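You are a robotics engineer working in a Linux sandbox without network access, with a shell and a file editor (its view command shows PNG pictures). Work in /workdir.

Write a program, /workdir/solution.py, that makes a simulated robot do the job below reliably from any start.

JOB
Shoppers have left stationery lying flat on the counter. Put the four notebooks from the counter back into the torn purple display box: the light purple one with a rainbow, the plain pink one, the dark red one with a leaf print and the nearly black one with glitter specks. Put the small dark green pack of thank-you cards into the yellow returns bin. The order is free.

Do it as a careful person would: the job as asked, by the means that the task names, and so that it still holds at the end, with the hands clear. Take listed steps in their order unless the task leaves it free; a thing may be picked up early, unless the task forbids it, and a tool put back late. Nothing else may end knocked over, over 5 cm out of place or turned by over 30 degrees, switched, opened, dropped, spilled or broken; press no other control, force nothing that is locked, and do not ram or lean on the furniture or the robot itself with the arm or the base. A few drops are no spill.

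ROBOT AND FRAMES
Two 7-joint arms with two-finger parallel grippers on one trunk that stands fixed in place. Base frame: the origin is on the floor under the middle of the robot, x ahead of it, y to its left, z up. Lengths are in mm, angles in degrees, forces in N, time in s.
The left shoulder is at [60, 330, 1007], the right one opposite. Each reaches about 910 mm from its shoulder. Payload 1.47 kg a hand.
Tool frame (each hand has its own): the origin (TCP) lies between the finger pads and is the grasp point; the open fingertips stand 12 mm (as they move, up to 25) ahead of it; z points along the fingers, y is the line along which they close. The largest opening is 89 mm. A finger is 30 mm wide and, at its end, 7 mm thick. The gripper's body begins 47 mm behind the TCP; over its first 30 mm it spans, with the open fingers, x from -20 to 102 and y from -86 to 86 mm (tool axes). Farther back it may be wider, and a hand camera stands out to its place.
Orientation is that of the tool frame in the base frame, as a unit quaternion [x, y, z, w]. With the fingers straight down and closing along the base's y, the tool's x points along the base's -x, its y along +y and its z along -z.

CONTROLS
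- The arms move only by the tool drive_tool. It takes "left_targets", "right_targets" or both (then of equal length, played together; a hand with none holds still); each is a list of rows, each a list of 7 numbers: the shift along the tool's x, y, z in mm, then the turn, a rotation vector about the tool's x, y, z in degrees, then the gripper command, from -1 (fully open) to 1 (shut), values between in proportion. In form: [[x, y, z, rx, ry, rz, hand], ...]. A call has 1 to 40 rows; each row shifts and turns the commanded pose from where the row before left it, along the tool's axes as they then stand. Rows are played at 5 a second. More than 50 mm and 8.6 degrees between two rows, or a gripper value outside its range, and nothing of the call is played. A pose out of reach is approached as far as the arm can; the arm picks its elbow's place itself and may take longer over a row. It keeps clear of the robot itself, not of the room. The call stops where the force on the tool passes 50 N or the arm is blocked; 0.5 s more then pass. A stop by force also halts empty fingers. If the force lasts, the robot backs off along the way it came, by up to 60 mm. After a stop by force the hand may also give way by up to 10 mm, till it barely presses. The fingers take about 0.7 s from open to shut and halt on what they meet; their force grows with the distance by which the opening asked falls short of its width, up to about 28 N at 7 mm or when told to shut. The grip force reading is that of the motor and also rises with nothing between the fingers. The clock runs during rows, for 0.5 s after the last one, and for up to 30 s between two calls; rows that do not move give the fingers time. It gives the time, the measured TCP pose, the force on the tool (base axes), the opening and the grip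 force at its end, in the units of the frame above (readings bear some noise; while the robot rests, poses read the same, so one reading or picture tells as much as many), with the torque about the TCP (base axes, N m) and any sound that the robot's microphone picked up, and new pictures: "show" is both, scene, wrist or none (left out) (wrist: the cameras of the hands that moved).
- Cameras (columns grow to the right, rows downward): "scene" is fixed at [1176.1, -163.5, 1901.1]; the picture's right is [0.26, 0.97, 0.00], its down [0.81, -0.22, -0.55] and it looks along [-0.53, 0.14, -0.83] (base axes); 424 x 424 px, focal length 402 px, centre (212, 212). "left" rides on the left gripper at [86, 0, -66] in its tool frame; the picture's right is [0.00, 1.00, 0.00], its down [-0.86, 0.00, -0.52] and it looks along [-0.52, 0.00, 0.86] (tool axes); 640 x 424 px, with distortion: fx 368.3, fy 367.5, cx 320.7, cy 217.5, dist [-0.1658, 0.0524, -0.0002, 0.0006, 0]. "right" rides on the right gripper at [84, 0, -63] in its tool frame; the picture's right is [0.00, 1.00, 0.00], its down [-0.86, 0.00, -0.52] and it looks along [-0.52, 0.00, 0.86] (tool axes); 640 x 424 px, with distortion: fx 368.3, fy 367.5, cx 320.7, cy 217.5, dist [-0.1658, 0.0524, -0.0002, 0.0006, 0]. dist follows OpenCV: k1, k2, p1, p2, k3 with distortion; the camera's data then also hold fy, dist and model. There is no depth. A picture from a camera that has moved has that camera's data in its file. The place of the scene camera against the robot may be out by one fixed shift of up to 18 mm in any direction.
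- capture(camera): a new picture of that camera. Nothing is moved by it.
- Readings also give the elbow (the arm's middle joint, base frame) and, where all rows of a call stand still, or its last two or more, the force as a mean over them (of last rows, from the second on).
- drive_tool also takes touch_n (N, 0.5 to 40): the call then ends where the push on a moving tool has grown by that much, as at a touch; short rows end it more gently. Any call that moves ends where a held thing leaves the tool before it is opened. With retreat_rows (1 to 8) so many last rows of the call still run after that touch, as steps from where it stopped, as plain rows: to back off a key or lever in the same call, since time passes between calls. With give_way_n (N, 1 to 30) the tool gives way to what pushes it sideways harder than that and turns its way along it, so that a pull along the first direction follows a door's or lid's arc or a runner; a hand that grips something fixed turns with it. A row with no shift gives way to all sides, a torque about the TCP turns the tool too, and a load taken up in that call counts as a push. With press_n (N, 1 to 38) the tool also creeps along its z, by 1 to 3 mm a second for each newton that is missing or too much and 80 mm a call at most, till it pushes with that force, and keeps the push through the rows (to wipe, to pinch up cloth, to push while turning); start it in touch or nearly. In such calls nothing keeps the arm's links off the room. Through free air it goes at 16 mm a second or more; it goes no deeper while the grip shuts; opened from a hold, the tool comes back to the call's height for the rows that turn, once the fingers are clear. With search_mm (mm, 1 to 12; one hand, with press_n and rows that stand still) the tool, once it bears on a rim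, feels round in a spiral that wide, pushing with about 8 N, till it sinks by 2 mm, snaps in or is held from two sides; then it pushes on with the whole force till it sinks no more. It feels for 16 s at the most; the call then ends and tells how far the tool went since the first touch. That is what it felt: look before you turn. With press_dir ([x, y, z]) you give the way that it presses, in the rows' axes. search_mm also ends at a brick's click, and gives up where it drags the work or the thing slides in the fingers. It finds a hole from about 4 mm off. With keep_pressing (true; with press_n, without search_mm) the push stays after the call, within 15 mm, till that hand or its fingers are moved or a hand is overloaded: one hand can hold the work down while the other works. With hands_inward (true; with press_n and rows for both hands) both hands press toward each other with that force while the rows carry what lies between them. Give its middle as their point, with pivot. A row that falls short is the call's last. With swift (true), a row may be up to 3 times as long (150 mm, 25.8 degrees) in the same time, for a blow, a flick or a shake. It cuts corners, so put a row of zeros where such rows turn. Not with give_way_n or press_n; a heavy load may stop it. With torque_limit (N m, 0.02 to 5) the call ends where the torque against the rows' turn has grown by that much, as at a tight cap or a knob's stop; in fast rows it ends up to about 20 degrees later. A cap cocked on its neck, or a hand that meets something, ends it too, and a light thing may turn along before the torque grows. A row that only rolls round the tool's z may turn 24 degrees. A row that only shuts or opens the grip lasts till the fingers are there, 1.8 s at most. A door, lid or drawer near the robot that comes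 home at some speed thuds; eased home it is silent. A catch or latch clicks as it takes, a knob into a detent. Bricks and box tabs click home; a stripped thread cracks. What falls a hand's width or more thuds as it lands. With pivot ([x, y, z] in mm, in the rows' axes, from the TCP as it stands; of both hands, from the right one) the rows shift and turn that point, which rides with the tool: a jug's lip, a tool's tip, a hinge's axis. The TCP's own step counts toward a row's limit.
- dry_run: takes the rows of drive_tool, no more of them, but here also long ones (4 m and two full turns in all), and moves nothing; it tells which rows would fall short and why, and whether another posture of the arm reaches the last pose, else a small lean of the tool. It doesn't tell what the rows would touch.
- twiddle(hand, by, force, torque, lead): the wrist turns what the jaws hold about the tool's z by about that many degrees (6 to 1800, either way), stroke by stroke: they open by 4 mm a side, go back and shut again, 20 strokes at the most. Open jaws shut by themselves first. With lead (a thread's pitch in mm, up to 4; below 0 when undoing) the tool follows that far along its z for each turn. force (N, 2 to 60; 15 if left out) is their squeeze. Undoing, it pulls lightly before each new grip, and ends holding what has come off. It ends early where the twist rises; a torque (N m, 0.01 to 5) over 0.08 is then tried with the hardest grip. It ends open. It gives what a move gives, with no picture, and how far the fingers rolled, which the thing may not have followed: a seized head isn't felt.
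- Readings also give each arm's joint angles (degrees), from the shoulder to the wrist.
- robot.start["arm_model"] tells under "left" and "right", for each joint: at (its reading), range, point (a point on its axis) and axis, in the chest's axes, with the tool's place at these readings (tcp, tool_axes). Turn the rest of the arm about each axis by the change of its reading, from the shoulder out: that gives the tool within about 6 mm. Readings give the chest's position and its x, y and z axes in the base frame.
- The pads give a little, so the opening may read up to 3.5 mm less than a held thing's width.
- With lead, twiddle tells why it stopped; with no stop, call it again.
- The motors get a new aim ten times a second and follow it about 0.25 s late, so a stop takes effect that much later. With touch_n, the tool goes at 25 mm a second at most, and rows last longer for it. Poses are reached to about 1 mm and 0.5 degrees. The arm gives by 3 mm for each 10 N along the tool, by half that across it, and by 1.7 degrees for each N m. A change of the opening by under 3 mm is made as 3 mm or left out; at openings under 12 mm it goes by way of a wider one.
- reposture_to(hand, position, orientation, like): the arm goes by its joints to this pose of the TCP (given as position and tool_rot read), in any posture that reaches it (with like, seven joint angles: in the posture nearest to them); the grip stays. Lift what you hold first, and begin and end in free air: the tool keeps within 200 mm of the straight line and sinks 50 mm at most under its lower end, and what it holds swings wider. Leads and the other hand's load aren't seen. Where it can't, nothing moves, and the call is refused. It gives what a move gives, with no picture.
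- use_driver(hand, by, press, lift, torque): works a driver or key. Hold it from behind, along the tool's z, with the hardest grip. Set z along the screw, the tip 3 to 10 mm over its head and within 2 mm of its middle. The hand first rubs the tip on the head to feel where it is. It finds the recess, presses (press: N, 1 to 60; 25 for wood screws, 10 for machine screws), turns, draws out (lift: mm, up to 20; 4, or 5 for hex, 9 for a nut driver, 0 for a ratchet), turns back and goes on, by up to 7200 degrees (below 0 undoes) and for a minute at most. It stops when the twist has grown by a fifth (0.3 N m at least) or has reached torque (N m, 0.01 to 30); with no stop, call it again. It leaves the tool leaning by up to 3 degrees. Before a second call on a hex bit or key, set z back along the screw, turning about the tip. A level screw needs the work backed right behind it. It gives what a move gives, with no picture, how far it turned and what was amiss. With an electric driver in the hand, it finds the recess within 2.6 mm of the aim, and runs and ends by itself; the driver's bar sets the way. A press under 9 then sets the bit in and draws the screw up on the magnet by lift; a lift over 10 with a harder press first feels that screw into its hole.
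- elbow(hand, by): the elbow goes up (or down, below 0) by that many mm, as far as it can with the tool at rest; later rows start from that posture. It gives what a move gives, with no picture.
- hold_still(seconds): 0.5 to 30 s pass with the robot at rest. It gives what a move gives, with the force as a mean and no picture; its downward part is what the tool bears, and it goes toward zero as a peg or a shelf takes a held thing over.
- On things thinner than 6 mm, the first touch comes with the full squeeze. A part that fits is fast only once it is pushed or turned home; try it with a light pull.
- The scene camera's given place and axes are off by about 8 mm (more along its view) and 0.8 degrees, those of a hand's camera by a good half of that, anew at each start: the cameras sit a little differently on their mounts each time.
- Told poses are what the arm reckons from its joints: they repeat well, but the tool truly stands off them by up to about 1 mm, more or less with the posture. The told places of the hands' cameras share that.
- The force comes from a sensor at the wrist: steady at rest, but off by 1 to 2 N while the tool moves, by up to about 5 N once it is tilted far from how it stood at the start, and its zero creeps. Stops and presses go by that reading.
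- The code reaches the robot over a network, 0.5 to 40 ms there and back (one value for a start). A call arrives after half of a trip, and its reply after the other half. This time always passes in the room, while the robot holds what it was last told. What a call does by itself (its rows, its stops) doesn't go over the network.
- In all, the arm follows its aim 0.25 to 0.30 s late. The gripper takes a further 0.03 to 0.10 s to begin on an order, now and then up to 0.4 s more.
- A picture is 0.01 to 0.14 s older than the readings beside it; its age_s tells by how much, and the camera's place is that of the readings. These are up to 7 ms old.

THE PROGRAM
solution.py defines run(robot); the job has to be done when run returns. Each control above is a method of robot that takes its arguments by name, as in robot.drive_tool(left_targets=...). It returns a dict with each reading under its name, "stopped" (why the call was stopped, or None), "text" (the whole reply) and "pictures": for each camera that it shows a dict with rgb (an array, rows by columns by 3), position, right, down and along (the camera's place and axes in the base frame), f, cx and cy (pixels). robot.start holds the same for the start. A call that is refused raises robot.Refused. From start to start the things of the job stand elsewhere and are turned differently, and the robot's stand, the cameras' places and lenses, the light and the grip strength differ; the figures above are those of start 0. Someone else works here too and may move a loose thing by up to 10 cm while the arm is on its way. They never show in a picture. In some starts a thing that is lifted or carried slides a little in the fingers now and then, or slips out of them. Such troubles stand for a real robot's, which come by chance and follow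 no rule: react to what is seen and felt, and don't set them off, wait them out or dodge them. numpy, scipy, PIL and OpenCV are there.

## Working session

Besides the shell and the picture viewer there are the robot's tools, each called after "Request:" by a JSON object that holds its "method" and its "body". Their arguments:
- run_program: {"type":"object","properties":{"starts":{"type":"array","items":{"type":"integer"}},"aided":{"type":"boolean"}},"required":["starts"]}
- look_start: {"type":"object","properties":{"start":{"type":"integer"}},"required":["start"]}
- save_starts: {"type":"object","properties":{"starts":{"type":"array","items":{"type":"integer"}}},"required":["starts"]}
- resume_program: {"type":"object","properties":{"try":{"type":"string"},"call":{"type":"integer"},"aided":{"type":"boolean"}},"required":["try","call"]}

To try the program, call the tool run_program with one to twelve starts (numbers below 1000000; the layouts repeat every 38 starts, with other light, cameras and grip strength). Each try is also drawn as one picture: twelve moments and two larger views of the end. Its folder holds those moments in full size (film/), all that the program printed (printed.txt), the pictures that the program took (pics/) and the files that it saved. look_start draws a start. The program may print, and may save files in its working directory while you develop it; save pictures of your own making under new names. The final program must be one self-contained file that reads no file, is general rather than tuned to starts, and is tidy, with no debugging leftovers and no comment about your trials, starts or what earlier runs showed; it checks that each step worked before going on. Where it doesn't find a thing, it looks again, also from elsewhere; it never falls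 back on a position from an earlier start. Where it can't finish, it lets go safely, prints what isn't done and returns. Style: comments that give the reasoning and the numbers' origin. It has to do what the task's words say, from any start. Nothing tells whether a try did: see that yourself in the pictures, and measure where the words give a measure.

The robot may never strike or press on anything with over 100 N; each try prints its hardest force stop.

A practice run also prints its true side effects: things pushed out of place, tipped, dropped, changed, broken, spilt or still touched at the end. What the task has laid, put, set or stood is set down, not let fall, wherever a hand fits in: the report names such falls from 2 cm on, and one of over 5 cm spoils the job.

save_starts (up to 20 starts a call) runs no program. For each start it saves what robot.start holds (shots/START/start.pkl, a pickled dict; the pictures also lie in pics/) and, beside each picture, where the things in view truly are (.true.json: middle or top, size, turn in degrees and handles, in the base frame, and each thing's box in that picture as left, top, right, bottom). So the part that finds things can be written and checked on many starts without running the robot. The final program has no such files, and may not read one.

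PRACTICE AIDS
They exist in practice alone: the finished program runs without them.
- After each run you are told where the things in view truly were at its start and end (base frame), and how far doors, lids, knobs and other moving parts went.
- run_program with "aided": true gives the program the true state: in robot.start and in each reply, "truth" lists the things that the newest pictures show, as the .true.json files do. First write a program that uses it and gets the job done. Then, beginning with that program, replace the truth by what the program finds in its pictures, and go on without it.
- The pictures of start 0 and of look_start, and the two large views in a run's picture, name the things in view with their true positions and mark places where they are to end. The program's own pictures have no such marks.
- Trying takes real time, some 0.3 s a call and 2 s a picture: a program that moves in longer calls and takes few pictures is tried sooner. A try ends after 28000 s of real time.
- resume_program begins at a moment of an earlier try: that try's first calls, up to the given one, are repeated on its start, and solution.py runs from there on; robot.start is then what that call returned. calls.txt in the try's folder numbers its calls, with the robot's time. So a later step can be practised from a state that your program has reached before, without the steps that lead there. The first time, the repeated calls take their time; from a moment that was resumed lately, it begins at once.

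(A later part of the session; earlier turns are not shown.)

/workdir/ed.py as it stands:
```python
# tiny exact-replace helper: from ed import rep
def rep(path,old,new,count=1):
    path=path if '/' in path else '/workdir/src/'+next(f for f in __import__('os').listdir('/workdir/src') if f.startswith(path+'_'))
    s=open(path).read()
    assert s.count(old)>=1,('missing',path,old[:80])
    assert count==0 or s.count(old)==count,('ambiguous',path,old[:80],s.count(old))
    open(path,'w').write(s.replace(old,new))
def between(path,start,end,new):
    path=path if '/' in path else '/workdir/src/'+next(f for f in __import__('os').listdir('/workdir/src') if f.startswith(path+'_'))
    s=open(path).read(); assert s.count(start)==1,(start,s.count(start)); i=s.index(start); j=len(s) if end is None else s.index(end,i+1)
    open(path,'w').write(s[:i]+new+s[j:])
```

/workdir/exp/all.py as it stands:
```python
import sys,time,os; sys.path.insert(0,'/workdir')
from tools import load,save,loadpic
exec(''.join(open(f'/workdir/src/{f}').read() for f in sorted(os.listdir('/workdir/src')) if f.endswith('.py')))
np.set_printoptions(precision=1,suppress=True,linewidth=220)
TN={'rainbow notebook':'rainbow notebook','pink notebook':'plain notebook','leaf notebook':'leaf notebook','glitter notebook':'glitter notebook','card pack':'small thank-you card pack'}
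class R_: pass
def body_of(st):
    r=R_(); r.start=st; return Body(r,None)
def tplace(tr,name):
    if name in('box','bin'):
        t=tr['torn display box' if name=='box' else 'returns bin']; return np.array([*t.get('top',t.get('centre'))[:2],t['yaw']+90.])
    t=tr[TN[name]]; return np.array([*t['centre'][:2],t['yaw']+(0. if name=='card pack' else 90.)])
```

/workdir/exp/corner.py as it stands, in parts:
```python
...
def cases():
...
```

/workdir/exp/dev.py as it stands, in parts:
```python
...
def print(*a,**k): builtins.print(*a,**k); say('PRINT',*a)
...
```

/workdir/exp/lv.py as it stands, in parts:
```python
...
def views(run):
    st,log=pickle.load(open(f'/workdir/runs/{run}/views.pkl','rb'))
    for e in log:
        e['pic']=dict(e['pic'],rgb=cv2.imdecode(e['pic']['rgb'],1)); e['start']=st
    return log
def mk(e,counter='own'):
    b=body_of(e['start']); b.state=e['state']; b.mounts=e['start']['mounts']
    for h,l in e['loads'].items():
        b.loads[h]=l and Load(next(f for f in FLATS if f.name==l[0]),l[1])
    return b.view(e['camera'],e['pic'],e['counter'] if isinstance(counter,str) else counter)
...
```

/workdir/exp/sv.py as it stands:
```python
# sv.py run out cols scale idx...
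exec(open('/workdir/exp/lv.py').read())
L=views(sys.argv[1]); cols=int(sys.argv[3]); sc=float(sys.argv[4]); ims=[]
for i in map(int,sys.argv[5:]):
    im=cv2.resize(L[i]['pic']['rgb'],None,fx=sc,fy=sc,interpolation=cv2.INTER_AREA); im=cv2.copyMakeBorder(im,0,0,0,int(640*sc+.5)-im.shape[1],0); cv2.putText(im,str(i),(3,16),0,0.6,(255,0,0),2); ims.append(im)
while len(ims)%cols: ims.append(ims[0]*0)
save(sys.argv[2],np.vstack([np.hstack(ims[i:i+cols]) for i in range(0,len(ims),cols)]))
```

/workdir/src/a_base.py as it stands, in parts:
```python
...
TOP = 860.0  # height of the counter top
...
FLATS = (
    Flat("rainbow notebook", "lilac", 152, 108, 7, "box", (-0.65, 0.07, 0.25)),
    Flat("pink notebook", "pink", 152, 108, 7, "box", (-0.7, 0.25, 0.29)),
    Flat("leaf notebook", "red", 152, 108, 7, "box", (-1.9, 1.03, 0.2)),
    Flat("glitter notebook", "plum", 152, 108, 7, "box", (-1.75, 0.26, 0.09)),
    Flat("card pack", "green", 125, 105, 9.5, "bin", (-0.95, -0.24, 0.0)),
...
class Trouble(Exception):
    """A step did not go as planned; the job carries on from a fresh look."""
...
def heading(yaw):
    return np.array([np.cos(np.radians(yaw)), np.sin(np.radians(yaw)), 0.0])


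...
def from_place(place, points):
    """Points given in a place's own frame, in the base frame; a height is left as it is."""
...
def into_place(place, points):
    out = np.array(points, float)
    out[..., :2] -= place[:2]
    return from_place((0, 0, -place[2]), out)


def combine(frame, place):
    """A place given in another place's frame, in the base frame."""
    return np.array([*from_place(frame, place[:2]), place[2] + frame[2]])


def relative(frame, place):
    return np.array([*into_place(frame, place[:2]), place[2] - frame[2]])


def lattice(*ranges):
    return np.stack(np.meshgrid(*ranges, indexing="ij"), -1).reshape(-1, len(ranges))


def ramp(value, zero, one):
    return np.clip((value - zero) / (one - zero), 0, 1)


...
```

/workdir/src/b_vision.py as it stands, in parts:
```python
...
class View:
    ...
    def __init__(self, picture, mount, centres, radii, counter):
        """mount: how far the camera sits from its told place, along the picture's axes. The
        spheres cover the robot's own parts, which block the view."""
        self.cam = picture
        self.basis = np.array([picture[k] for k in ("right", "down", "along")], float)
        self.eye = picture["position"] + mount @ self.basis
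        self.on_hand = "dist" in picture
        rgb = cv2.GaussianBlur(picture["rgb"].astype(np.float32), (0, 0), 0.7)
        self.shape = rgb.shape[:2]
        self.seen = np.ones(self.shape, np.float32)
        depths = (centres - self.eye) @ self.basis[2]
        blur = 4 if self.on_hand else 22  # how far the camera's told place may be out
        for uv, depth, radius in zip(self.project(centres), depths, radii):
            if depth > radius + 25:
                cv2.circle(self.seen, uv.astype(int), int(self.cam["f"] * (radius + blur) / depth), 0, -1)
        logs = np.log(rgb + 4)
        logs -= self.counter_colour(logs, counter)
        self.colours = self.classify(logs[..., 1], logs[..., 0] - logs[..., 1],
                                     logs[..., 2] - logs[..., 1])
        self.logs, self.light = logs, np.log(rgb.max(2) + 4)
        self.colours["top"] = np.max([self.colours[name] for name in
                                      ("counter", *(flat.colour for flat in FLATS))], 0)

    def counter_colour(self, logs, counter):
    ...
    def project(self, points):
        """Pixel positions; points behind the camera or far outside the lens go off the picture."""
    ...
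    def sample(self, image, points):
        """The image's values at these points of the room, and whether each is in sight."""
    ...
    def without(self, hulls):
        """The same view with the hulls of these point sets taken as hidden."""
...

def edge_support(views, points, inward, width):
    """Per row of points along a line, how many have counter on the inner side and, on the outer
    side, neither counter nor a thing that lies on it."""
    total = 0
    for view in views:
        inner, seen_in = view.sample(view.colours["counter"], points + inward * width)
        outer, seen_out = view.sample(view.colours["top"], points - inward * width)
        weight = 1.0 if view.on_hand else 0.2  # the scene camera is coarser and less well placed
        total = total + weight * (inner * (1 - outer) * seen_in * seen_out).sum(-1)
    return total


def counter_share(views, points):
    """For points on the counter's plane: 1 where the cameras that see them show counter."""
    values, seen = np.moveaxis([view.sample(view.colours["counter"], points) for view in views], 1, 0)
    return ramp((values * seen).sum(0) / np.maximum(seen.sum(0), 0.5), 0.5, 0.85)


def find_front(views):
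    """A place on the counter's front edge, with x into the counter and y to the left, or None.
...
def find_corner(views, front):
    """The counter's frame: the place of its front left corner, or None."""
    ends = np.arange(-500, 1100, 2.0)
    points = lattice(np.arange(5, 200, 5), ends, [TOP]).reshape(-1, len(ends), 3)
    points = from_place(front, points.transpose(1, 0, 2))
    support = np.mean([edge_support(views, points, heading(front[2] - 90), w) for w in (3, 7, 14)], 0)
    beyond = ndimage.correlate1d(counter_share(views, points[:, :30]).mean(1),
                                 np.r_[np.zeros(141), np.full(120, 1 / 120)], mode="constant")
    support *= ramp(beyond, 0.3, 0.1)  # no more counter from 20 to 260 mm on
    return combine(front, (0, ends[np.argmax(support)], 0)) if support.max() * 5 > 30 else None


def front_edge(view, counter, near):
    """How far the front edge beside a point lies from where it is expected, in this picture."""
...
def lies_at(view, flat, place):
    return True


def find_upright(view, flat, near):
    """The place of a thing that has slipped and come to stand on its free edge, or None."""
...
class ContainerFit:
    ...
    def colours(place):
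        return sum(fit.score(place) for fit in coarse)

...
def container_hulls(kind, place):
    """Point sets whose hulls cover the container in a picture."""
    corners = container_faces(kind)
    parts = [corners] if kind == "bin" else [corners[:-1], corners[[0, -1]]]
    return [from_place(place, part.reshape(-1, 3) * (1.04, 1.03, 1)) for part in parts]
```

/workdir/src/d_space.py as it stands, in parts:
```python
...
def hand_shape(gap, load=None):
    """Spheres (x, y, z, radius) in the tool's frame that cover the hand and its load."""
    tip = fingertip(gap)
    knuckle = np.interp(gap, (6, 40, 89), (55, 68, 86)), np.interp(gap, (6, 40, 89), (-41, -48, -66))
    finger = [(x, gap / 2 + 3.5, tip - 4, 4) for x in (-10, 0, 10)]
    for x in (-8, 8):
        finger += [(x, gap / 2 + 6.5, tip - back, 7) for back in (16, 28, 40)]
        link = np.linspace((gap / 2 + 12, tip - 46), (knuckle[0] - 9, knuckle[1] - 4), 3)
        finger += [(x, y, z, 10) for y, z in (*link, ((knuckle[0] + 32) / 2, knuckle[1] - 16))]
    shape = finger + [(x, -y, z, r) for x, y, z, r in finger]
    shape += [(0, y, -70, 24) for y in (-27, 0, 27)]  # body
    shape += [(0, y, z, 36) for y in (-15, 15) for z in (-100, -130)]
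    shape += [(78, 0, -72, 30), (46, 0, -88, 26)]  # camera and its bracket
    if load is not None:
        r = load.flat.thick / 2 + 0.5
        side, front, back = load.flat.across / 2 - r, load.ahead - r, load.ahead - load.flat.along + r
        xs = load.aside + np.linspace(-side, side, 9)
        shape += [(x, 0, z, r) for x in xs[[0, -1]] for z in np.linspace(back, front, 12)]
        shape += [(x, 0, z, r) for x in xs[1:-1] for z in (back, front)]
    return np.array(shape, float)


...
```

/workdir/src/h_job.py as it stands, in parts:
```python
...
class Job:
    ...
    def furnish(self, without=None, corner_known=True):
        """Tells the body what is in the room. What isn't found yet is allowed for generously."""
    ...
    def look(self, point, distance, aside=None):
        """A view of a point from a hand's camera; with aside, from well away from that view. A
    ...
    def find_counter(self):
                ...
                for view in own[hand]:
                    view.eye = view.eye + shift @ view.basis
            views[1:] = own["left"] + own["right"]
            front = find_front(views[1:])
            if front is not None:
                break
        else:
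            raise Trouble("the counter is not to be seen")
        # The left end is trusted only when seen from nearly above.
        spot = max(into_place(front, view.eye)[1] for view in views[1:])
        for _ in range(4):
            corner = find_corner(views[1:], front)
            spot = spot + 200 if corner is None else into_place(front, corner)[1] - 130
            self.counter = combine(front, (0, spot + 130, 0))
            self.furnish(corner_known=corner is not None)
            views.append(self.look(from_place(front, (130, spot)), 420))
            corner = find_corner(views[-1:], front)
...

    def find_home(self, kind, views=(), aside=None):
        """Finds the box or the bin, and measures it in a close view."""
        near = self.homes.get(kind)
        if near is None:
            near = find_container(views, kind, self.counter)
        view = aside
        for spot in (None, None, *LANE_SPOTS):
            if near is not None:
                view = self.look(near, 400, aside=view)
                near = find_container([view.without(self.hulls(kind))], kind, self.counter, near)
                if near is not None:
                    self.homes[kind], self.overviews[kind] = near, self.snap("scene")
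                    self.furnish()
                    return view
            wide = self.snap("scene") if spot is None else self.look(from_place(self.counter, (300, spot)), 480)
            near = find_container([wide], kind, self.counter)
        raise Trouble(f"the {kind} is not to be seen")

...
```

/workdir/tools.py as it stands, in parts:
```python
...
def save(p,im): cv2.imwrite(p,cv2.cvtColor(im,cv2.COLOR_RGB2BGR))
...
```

```bash
cd /workdir; cat > exp/corner2.py <<'EOF'
__name__='x'
exec(open('/workdir/exp/corner.py').read())
def tighten(v):
    blue=cv2.GaussianBlur(v.logs[...,2]-v.logs[...,1],(0,0),1.5)
    v.colours['counter']=v.colours['counter']*ramp(blue,-0.06,-0.025)
    v.colours['top']=np.max([v.colours[n] for n in ('counter',*(f.colour for f in FLATS))],0)
    return v
def curves(views,front):
    ends = np.arange(-500, 1100, 2.0)
    points = lattice(np.arange(5, 200, 5), ends, [TOP]).reshape(-1, len(ends), 3)
    points = from_place(front, points.transpose(1, 0, 2))
    support=0
    for v in views:
        for w in (3,7,14):
            inward=heading(front[2]-90)
            (a,sa),(b,sb)=v.sample(v.logs,points+inward*w),v.sample(v.logs,points-inward*w)
            step=ramp(np.linalg.norm(a-b,axis=-1),.04,.12) if SH else 1
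            support=support+(v.sample(v.colours[INNER],points+inward*w)[0]*(1-v.sample(v.colours['top'],points-inward*w)[0])*sa*sb*step).sum(-1)/3
    beyond = ndimage.correlate1d(counter_share(views, points[:, :30]).mean(1),np.r_[np.zeros(141), np.full(120, 1 / 120)], mode="constant")
    return ends,support*5,beyond
SH=int(sys.argv[1]); INNER=sys.argv[2]; GAIN=float(sys.argv[3])
for run,L,C,n in cases():
    out='%-8s'%run[4:]
    for e in L[:6]: e['pic']['rgb']=np.clip(e['pic']['rgb']*GAIN,0,255).astype(np.uint8)
    for vs in [[mk(e) for e in L[1:5]],[mk(L[5])]]:
        vs=[tighten(v) for v in vs]
        front=combine(C,(0,-400,0)); ends,side,bey=curves(vs,front); s=side*ramp(bey,.3,.1); k=np.argmax(s); far=abs(ends-ends[k])>30; t=abs(ends-400)<12
        out+=' | %4.0f s %3.0f bey %.2f 2nd %3.0f'%(ends[k]-400,s[k],bey[t].mean(),s[far].max())
    print(out)
EOF
export OMP_NUM_THREADS=1; python3 exp/corner2.py 1 top 1 > tmp/a.txt & python3 exp/corner2.py 1 top 1.2 > tmp/b.txt; wait; paste tmp/a.txt <(cut -c9- tmp/b.txt)
```

```text
start4   |    2 s 315 bey 0.01 2nd  57 |   -2 s 184 bey 0.00 2nd   3	 |    4 s 251 bey 0.01 2nd  90 |   -2 s 170 bey 0.00 2nd   6
start0   |   -6 s 443 bey 0.01 2nd  38 |   -4 s 177 bey 0.00 2nd  18	 |   -6 s 451 bey 0.01 2nd  36 |   -4 s 177 bey 0.00 2nd  19
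start3   |   -6 s 191 bey 0.01 2nd  42 |   -2 s 140 bey 0.00 2nd  11	 |   -6 s 190 bey 0.01 2nd  42 |   -2 s 117 bey 0.00 2nd  14
start1   |   -4 s 574 bey 0.00 2nd  50 |    0 s 169 bey 0.00 2nd  15	 |   -4 s 571 bey 0.00 2nd  52 |    0 s 168 bey 0.00 2nd   5
start15  |   -2 s 182 bey 0.00 2nd  37 |    0 s  80 bey 0.00 2nd  40	 |   -2 s 183 bey 0.00 2nd  96 |   14 s  71 bey 0.00 2nd   1
start16  |    2 s 609 bey 0.00 2nd 115 |    0 s 195 bey 0.00 2nd   3	 |    2 s 556 bey 0.00 2nd 101 |    0 s 194 bey 0.00 2nd   4
start2   |    0 s 191 bey 0.00 2nd  28 |   -2 s 181 bey 0.00 2nd  11	 |    0 s 189 bey 0.00 2nd  64 |  -14 s  84 bey 0.00 2nd  21
start4   |    2 s 315 bey 0.01 2nd  55 |    0 s 184 bey 0.00 2nd   3	 |    4 s 254 bey 0.01 2nd  87 |    0 s 175 bey 0.00 2nd   6
start5   |    0 s 620 bey 0.00 2nd  42 |   -2 s 193 bey 0.00 2nd   1	 |    0 s 572 bey 0.00 2nd  33 |   -2 s 193 bey 0.00 2nd   1
start12  |   -4 s 313 bey 0.00 2nd  45 |   -2 s 174 bey 0.00 2nd   4	 |   -2 s  21 bey 0.26 2nd   9 |    0 s 172 bey 0.00 2nd   1
start13  |    0 s 565 bey 0.00 2nd  12 |   -2 s 192 bey 0.00 2nd   9	 |    0 s 554 bey 0.00 2nd  15 |   -2 s 185 bey 0.00 2nd  14
start14  |   -6 s 341 bey 0.03 2nd  20 |   -2 s 177 bey 0.00 2nd  17	 |   -6 s 341 bey 0.03 2nd  24 |    0 s 165 bey 0.00 2nd  27
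start6   |   -4 s 187 bey 0.00 2nd  41 |    0 s 187 bey 0.00 2nd   5	 | -392 s 192 bey 0.01 2nd 121 |    0 s  61 bey 0.00 2nd  45
start7   |    0 s 267 bey 0.00 2nd  52 |    0 s 172 bey 0.00 2nd   5	 |    0 s 184 bey 0.00 2nd  48 |    0 s 156 bey 0.00 2nd   8
start8   |   -2 s 205 bey 0.00 2nd  33 |   -2 s 147 bey 0.00 2nd  10	 |   -2 s 205 bey 0.00 2nd  33 |   -2 s 147 bey 0.00 2nd   6
start10  |   -2 s 300 bey 0.02 2nd  47 |   -2 s 189 bey 0.00 2nd   2	 |    0 s 242 bey 0.03 2nd  47 |   -2 s 184 bey 0.00 2nd   2
start11  |   12 s 255 bey 0.01 2nd  20 |   -2 s 192 bey 0.00 2nd   3	 |   12 s 195 bey 0.01 2nd  32 |   -2 s 175 bey 0.00 2nd   5
start17  |   -2 s 198 bey 0.00 2nd  68 |   -2 s  78 bey 0.00 2nd  35	 |   -6 s 162 bey 0.00 2nd  80 |   20 s  75 bey 0.00 2nd   9
start18  |   -8 s 372 bey 0.00 2nd  19 |   -2 s 163 bey 0.00 2nd  11	 |   -8 s 326 bey 0.00 2nd 124 |   -2 s 126 bey 0.00 2nd  27
start19  |    6 s 191 bey 0.03 2nd  33 |   -2 s 160 bey 0.03 2nd   4	 | -422 s 148 bey 0.23 2nd 146 |   -2 s  87 bey 0.21 2nd   6
start9   |   20 s 124 bey 0.02 2nd  45 |    0 s 107 bey 0.00 2nd  11	 |   18 s 122 bey 0.02 2nd  46 |    0 s 107 bey 0.00 2nd  11
```

```bash
cd /workdir; cat > exp/corner3.py <<'EOF'
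__name__='x'
exec(open('/workdir/exp/corner.py').read())
def checker(views,front):
    ys=np.arange(-1500,600,5.0)
    points=from_place(front,lattice(ys,np.arange(275,335,5),[TOP+35])[:,[1,0,2]]).reshape(len(ys),-1,3)
    tot=0;w=0
    for v in views:
        lg,seen=v.sample(v.logs,points)
        dark=ramp(lg[...,1],-0.5,-0.8)*ramp(lg[...,0]-lg[...,1],0.08,0.0)
        tot=tot+(dark*seen).sum(1); w=w+seen.sum(1)
    prof=tot/np.maximum(w,6)
    k=np.r_[np.full(12,-.5/12),np.full(49,1/49),np.full(12,-.5/12)]
    s=ndimage.correlate1d(prof,k,mode='constant'); i=np.argmax(s)
    return ys[i]+742,s[i],s[abs(ys-ys[i])>150].max()
for run,L,C,n in cases():
    out='%-8s'%run[4:]
    for GAIN in (1,1.2):
        for e in L[:6]: e['pic']['rgb']=np.clip(e['pic']['rgb']*GAIN,0,255).astype(np.uint8)
        vs=[mk(e) for e in L[:5]]
        for sub in (vs,vs[:1],vs[1:]): out+=' | %4.0f %.2f %.2f'%checker(sub,C)
    print(out)
EOF
export OMP_NUM_THREADS=1; python3 exp/corner3.py
```

```text
start4   |   27 0.47 0.11 |   17 0.41 0.02 |   37 0.55 0.17 |   32 0.47 0.11 |   17 0.41 0.02 |   37 0.55 0.17
start0   |   27 0.49 0.16 |   17 0.49 0.01 |   27 0.50 0.28 |   27 0.49 0.16 |   17 0.49 0.01 |   27 0.51 0.28
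start3   |   37 0.57 0.24 |   37 0.62 0.03 |   37 0.55 0.31 |   37 0.57 0.24 |   37 0.61 0.03 |   37 0.55 0.31
start1   |   17 0.41 0.17 |    2 0.50 0.01 |   47 0.49 0.27 |   17 0.41 0.17 |    2 0.50 0.01 |   47 0.49 0.27
start15  |   22 0.55 0.22 |   22 0.68 0.03 |   27 0.43 0.34 |   17 0.42 0.20 |   17 0.65 0.02 |  912 0.32 0.21
start16  |   52 0.42 0.23 |   62 0.28 0.07 |   52 0.58 0.24 |   52 0.34 0.23 |   62 0.13 0.06 |   52 0.57 0.24
start2   |   37 0.44 0.29 |   27 0.51 0.14 |   47 0.34 0.29 |   37 0.40 0.29 |   27 0.45 0.12 |   47 0.34 0.28
start4   |   32 0.47 0.11 |   17 0.40 0.02 |   42 0.55 0.18 |   32 0.47 0.11 |   17 0.40 0.02 |   42 0.55 0.18
start5   |   27 0.49 0.18 |   27 0.48 0.00 |   27 0.51 0.30 |   27 0.49 0.18 |   27 0.49 0.00 |   27 0.51 0.30
start12  |   32 0.52 0.16 |    7 0.41 0.04 |   32 0.57 0.22 |   32 0.52 0.16 |    7 0.41 0.04 |   32 0.56 0.22
start13  |   37 0.40 0.19 |    7 0.29 0.03 |   37 0.53 0.33 |   37 0.39 0.20 |    7 0.25 0.03 |   37 0.52 0.33
start14  |   47 0.57 0.20 |   37 0.68 0.00 |   52 0.53 0.37 |   47 0.56 0.20 |   37 0.68 0.00 |   52 0.53 0.37
start6   |   27 0.49 0.09 |   27 0.37 0.04 |   37 0.55 0.18 |   27 0.49 0.09 |   27 0.37 0.04 |   37 0.54 0.17
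start7   |   42 0.54 0.27 |   37 0.50 0.27 |   42 0.56 0.33 |   42 0.54 0.27 |   37 0.51 0.27 |   42 0.56 0.33
start8   |   42 0.42 0.17 |    7 0.20 0.05 |   42 0.53 0.23 |   42 0.40 0.17 |    2 0.07 0.05 |   42 0.52 0.23
start10  |   37 0.51 0.20 |   37 0.43 0.13 |   37 0.53 0.30 |   37 0.51 0.20 |   37 0.44 0.13 |   37 0.53 0.30
start11  |   42 0.43 0.16 |   27 0.40 0.03 |   42 0.47 0.21 |   42 0.43 0.16 |   27 0.39 0.03 |   42 0.47 0.21
start17  |  867 0.49 0.49 |   22 0.43 0.02 |  867 0.58 0.53 |  867 0.49 0.47 |   22 0.39 0.00 |  867 0.57 0.52
start18  |   37 0.45 0.22 |   17 0.53 0.02 |   52 0.56 0.34 |   37 0.43 0.22 |   17 0.54 0.02 |   52 0.50 0.34
start19  |   32 0.52 0.51 |    2 0.60 0.51 |   37 0.50 0.46 | -683 0.51 0.49 |    7 0.60 0.51 |   37 0.46 0.45
start9   | -668 0.55 0.48 | -668 0.55 0.52 |   42 0.48 0.25 | -668 0.55 0.48 | -668 0.55 0.52 |   42 0.48 0.25
```

```bash
cd /workdir; cp src/b_vision.py tmp/b_old.py; cp src/a_base.py tmp/a_old.py; cat > /tmp/e6.py <<'EOF'
import sys; sys.path.insert(0,'/workdir')
from ed import *
rep('b','''        self.colours["top"] = np.max([self.colours[name] for name in
                                      ("counter", *(flat.colour for flat in FLATS))], 0)
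''','''        # The floor is like the counter but for 0.06 to 0.11 less blue, which the grain would hide.
        blue = cv2.GaussianBlur(logs[..., 2] - logs[..., 1], (0, 0), 1.5)
        self.colours["bare"] = self.colours["counter"] * ramp(blue, -0.06, -0.025)
        self.colours["top"] = np.max([self.colours[name] for name in
                                      ("bare", *(flat.colour for flat in FLATS))], 0)
''')
between('b','def edge_support(','def counter_share(','''def edge_support(views, points, inward, width, inner="bare"):
    """Per row of points along a line, at how many the colour changes sharply, from the inner one
    to one that is neither the counter's nor that of a thing lying on it."""
    total = 0
    for view in views:
        sides = points + inward * width, points - inward * width
        (first, seen_in), (second, seen_out) = (view.sample(view.logs, side) for side in sides)
        fits = view.sample(view.colours[inner], sides[0])[0] * (1 - view.sample(view.colours["top"], sides[1])[0])
        sharp = ramp(np.linalg.norm(first - second, axis=-1), 0.04, 0.12)
        total = total + (fits * sharp * seen_in * seen_out).sum(-1)
    return total


''')
rep('b','view.sample(view.colours["counter"], points) for view in views]','view.sample(view.colours["bare"], points) for view in views]')
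rep('b','''    support = np.mean([edge_support(views, points, heading(front[2] - 90), w) for w in (3, 7, 14)], 0)
''','''    inward = heading(front[2] - 90)  # a notebook may cover the end, and then stands in for it
    support = np.mean([edge_support(views, points, inward, w, "top") for w in (3, 7, 14)], 0)
''')
between('h','''        # The left end is trusted only when seen from nearly above.''','''    def find_home(''','''        # The left end is trusted once two views agree on it, the later one from nearly above.
        corner, close = find_corner(views[1:], front), None
        spot = max(into_place(front, view.eye)[1] for view in views[1:])
        for _ in range(6):
            guess, spot = corner, spot + 200 if corner is None else into_place(front, corner)[1] - 130
            self.counter = combine(front, (0, spot + 130, 0))
            self.furnish(corner_known=False)
            close = self.look(from_place(front, (130, spot)), 420, aside=close)
            views.append(close)
            corner = find_corner([close], front)
            if corner is not None and guess is not None and np.hypot(*(corner - guess)[:2]) < 35:
                self.counter = corner
                return views
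        raise Trouble("the counter's end is not to be seen")

''')
EOF
python3 /tmp/e6.py; cat > exp/edge.py <<'EOF'
exec(open('/workdir/exp/lv.py').read())
import glob,re
OLD={}; exec(open('/workdir/tmp/a_old.py').read()+open('/workdir/tmp/b_old.py').read(),OLD)
D=[]
for d in sorted(glob.glob('/workdir/runs/02[16]*/views.pkl'))[int(sys.argv[1])::2]:
    run=d.split('/')[-2]; L=views(run); T=open(f'/workdir/runs/{run}/log.txt').read()
    for name,i,p,r in re.findall(r'see (\w+ \w+) \[(\d+)\] \[([^\]]+)\].*\n.*edge (\S+)',T):
        e=L[int(i)]; p=np.array(p.split(),float); v=mk(e).without([h for k,q in e['homes'].items() for h in container_hulls(k,q)])
        n=front_edge(v,e['counter'],p); o=None if r=='None' else float(r)
        D.append((o,n))
        if (o is None)!=(n is None) or o is not None and (abs(o-n)>1.6 or abs(n)>7): print(run,i,name,o,n,relative(e['counter'],p))
A=np.array([x for x in D if None not in x]); print(len(D),len(A),A.std(0),(A[:,1]-A[:,0]).mean())
EOF
export OMP_NUM_THREADS=1; python3 exp/edge.py 0 > tmp/a.txt & python3 exp/edge.py 1 > tmp/b.txt; wait; cat tmp/a.txt tmp/b.txt
```

```text
021_start14 10 rainbow notebook 6.5 7.5 [ 110.5 -284.3   12.8]
021_start14 37 glitter notebook -6.5 0.0 [  98.7 -615.3  136.3]
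021_start14 39 glitter notebook -5.5 1.0 [  34.6 -632.4  133.4]
021_start14 44 pink notebook 12.0 12.5 [  87.1 -112.4  137.9]
021_start7 10 rainbow notebook 11.5 12.0 [  79.5 -306.5   59. ]
021_start7 37 leaf notebook 7.0 7.5 [  60.5 -309.3   39. ]
026_start10 10 pink notebook 9.5 9.5 [  96.  -107.7  165.7]
026_start17 10 rainbow notebook 10.5 10.0 [  91.7 -298.1  160.3]
026_start17 19 leaf notebook -2.0 1.0 [  47.8 -437.1  135. ]
026_start17 20 leaf notebook 0.0 3.5 [  50.7 -438.1  135.3]
026_start17 22 leaf notebook -2.0 2.5 [  32.3 -420.2  134.3]
026_start17 27 pink notebook 10.0 11.0 [ 73.  -67.9 101.5]
026_start17 39 glitter notebook 0.5 3.5 [  40.6 -631.1  102.8]
026_start17 50 card pack -1.0 1.0 [  26.1 -751.4  134.4]
026_start19 166 glitter notebook 0.5 2.5 [  90.5 -395.8  169.3]
141 140 [3.  2.8] 0.7321428571428571
021_start13 33 leaf notebook -1.0 1.0 [  55.8 -425.3  144.4]
021_start6 10 pink notebook 9.0 9.0 [ 89.5 -97.7 149.4]
021_start8 10 pink notebook 7.5 7.5 [ 71.8 -72.3  53.4]
026_start11 10 pink notebook 7.5 7.5 [ 87.7 -92.2 115.6]
026_start18 10 glitter notebook 8.0 8.0 [  62.  -667.7   77.5]
114 114 [2.2 2.2] 0.6052631578947368
```

```bash
cd /workdir; python3 - <<'EOF'
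from ed import *
rep('d','for x in xs[[0, -1]] for z in np.linspace(back, front, 12)]','for x in xs[::4] for z in np.linspace(back, front, 12)]')
EOF
cat > /tmp/r.py <<'EOF'
__name__='x'
exec(open('/workdir/exp/corner.py').read())
o=''
for run,L,C,n in cases():
    vs=[mk(e) for e in L[1:5]]; f=find_front(vs); a=find_corner(vs,f); b=find_corner([mk(L[5])],f)
    o+='%s %s %s; '%(run[9:],a is not None and relative(C,a),b is not None and round(relative(C,b)[1]))
print(o)
ims=[]
for run in ('026_start9','026_start17','026_start18'):
    L=views(run)
    for e in L:
        if 'touch' in e:
            v=mk(e); name,p=e['touch']; f=next(f for f in FLATS if f.name==name); im=v.cam['rgb'].copy()
            c=np.array([(1,1),(1,-1),(-1,-1),(-1,1),(1,1)])*(f.length/2,f.width/2)
            for a,b in zip(c,c[1:]):
                for uv in v.project(from_place(p,np.c_[np.linspace(a,b,25),np.full(25,TOP+f.thick)])): cv2.circle(im,uv.astype(int),3,(0,0,255),-1)
            ims.append(cv2.resize(im,(213,141),interpolation=cv2.INTER_AREA))
while len(ims)%6: ims.append(ims[0]*0)
save('/workdir/o.png',np.vstack([np.hstack(ims[i:i+6]) for i in range(0,len(ims),6)]))
EOF
OMP_NUM_THREADS=1 python3 /tmp/r.py
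```

```text
4 [ 1.7  1.9 -0. ] -2; 0 [ 2.5 -5.6  0.1] -4; 3 [ 0.4 -5.7  0.1] -2; 1 [ 0.  -3.6  0.2] 0; 15 [ 1. -2.  0.] 0; 16 [-3.3  1.3  0.5] -1; 2 [1.5 0.3 0.1] -2; 4 [0.6 2.2 0. ] -2; 5 [-1.7 -1.1  0.3] -3; 12 [ 1. -4.  0.] -2; 13 [2. 0. 0.] -2; 14 [-2.9 -6.6  0.4] -3; 6 [ 2.2 -4.1 -0. ] 0; 7 [ 7.9  0.2 -0.4] 0; 8 [ 1. -2.  0.] -2; 10 [ 1.5 -2.   0. ] -2; 11 [ 1.7 11.9 -0. ] -2; 17 [ 9.8 -2.1 -0.5] 0; 18 [ 1.  -9.4  0.2] -1; 19 [ 1.9  4.6 -0.1] -1; 9 [-0.3 18.8  0.1] -1; 
```

View /workdir/o.png

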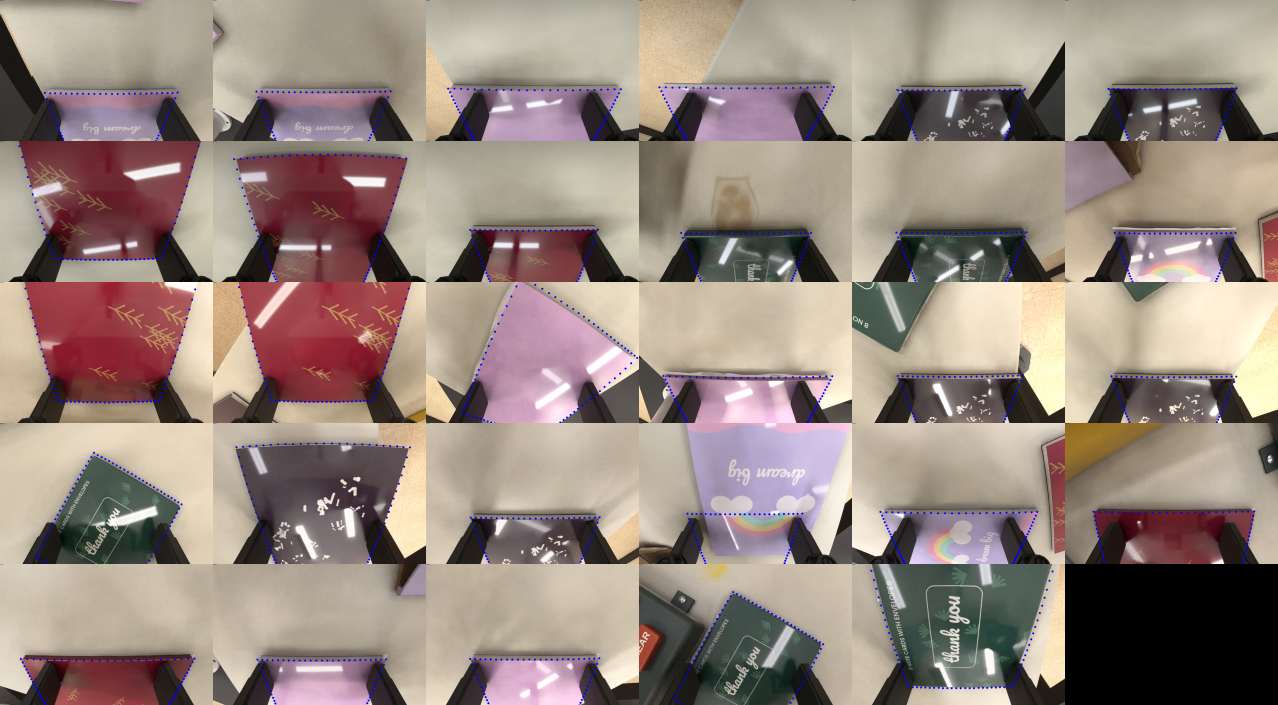

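```bash
cd /workdir; python3 - <<'EOF'
from ed import *
between('b','def lies_at(','def find_upright(','''def lies_at(view, flat, place):
    """From close by only a part of the cover shows: whether no shift by over 6 mm explains that
    part clearly better."""
    pitch, margin = 2, 36
    xs, ys = (np.arange(-size // 2 - margin, size // 2 + margin, pitch) for size in (flat.length, flat.width))
    values, seen = view.sample(view.colours[flat.colour], from_place(place, lattice(xs, ys, [TOP + flat.thick])))
    gains = np.pad(((values - 0.4) * seen).reshape(len(xs), len(ys)), 40)
    areas = cv2.boxFilter(gains, -1, (flat.width // pitch, flat.length // pitch), normalize=False) * pitch ** 2
    i, j = np.array(areas.shape) // 2
    lies_at.gain = areas.max() - areas[i - 3:i + 4, j - 3:j + 4].max()
    return areas.max() < areas[i - 3:i + 4, j - 3:j + 4].max() + 200  # square mm


''')
EOF
cat > exp/touch.py <<'EOF'
exec(open('/workdir/exp/lv.py').read())
import glob
G=[];Z=[]
for d in sorted(glob.glob('/workdir/runs/%s*/views.pkl'%sys.argv[1])):
    run=d.split('/')[-2]
    for i,e in enumerate(views(run)):
        if 'touch' in e:
            v=mk(e).without([h for k,q in e['homes'].items() for h in container_hulls(k,q)]); name,p=e['touch']; f=next(f for f in FLATS if f.name==name)
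            lies_at(v,f,p); z=lies_at.gain; Z.append(z)
            if z>40: print(run,i,name,round(z))
            row=[]
            for r in (12,18,25,35,50,90):
                row.append([(lies_at(v,f,combine(p,(*heading(a)[:2]*r,0))),lies_at.gain)[1] for a in range(0,360,45)])
            G.append(row)
G=np.array(G); print(len(Z))
for t in (60,100,200): print(t,[round((G[:,k]>t).mean(),2) for k in range(6)])
print((G[:,3]>100).mean(0).round(2)*100)
EOF
OMP_NUM_THREADS=1 python3 exp/touch.py 026
```

```text
026_start11 45 card pack 778
026_start18 21 rainbow notebook 2561
026_start19 17 pink notebook 422
026_start19 167 glitter notebook 1667
58
60 [np.float64(0.88), np.float64(0.99), np.float64(1.0), np.float64(1.0), np.float64(1.0), np.float64(1.0)]
100 [np.float64(0.75), np.float64(0.97), np.float64(1.0), np.float64(1.0), np.float64(1.0), np.float64(1.0)]
200 [np.float64(0.46), np.float64(0.9), np.float64(0.98), np.float64(1.0), np.float64(1.0), np.float64(1.0)]
[100. 100. 100. 100. 100. 100. 100. 100.]
```

```bash
cd /workdir; cat > /tmp/r.py <<'EOF'
exec(open('/workdir/exp/lv.py').read())
ims=[]
for run,i in (('026_start11',45),('026_start19',17),('026_start19',167)):
    e=views(run)[i]; v=mk(e); name,p=e['touch']; f=next(f for f in FLATS if f.name==name); im=v.cam['rgb'].copy()
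    c=np.array([(1,1),(1,-1),(-1,-1),(-1,1),(1,1)])*(f.length/2,f.width/2)
    for a,b in zip(c,c[1:]):
        for uv in v.project(from_place(p,np.c_[np.linspace(a,b,25),np.full(25,TOP+f.thick)])): cv2.circle(im,uv.astype(int),3,(0,0,255),-1)
    ims.append(cv2.resize(np.vstack([im,np.repeat((v.colours[f.colour]*v.seen*255).astype(np.uint8)[...,None],3,2)]),None,fx=.5,fy=.5,interpolation=cv2.INTER_AREA))
save('/workdir/o.png',np.hstack(ims))
EOF
OMP_NUM_THREADS=1 python3 /tmp/r.py
```

```text
(no output)
```

View /workdir/o.png

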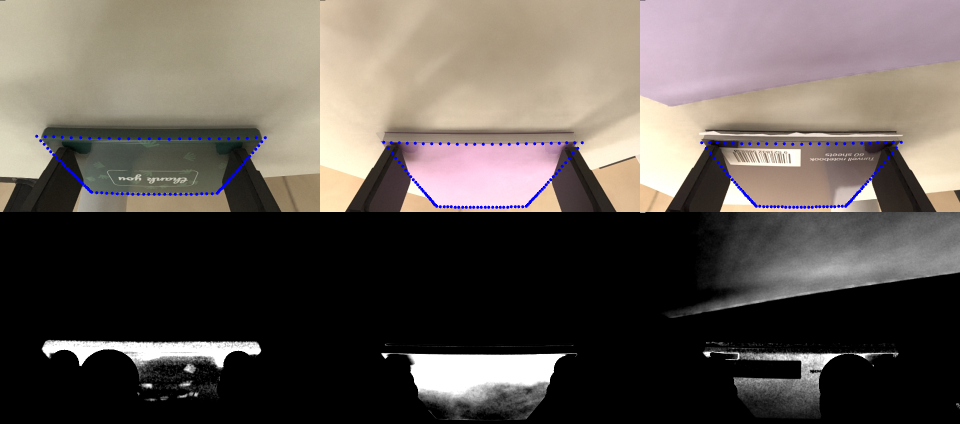

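```bash
cd /workdir; python3 - <<'EOF'
from ed import *
between('b','def lies_at(','def find_upright(','''def lies_at(view, flat, place):
    """From close by only a part of the cover shows: whether no shift by over 6 mm explains that
    part clearly better."""
    pitch, margin = 2, 36
    xs, ys = (np.arange(-size // 2 - margin, size // 2 + margin, pitch) for size in (flat.length, flat.width))
    points = from_place(place, lattice(xs, ys, [TOP + flat.thick]))
    values, seen = view.sample(view.colours[flat.colour], points)
    sight = view.eye - points
    seen *= ramp(sight[:, 2] / np.linalg.norm(sight, axis=1), 0.4, 0.6)  # seen flatly, it is all sheen
    gains = np.pad(((values - 0.35) * seen).reshape(len(xs), len(ys)), 40)
    areas = cv2.boxFilter(gains, -1, (flat.width // pitch, flat.length // pitch), normalize=False) * pitch ** 2
    i, j = np.array(areas.shape) // 2
    lies_at.gain = areas.max() - areas[i - 3:i + 4, j - 3:j + 4].max()
    return areas.max() < areas[i - 3:i + 4, j - 3:j + 4].max() + 80  # square mm


''')
EOF
sed -i 's/for t in (60,100,200): print(t,\[round((G\[:,k\]>t).mean(),2) for k in range(6)\])/for t in (50,80,120): print(t,[int((G[:,k]>t).mean()*100) for k in range(6)])/' exp/touch.py; OMP_NUM_THREADS=1 python3 exp/touch.py 026; python3 exp/sv.py 021_start14 o.png 3 0.6 24 26 28 30 31 32
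```

```text
026_start18 21 rainbow notebook 2178
58
50 [78, 95, 97, 98, 98, 95]
80 [67, 92, 96, 97, 97, 95]
120 [57, 87, 95, 96, 96, 95]
[ 95.  98.  95. 100.  97. 100.  93.  98.]
```

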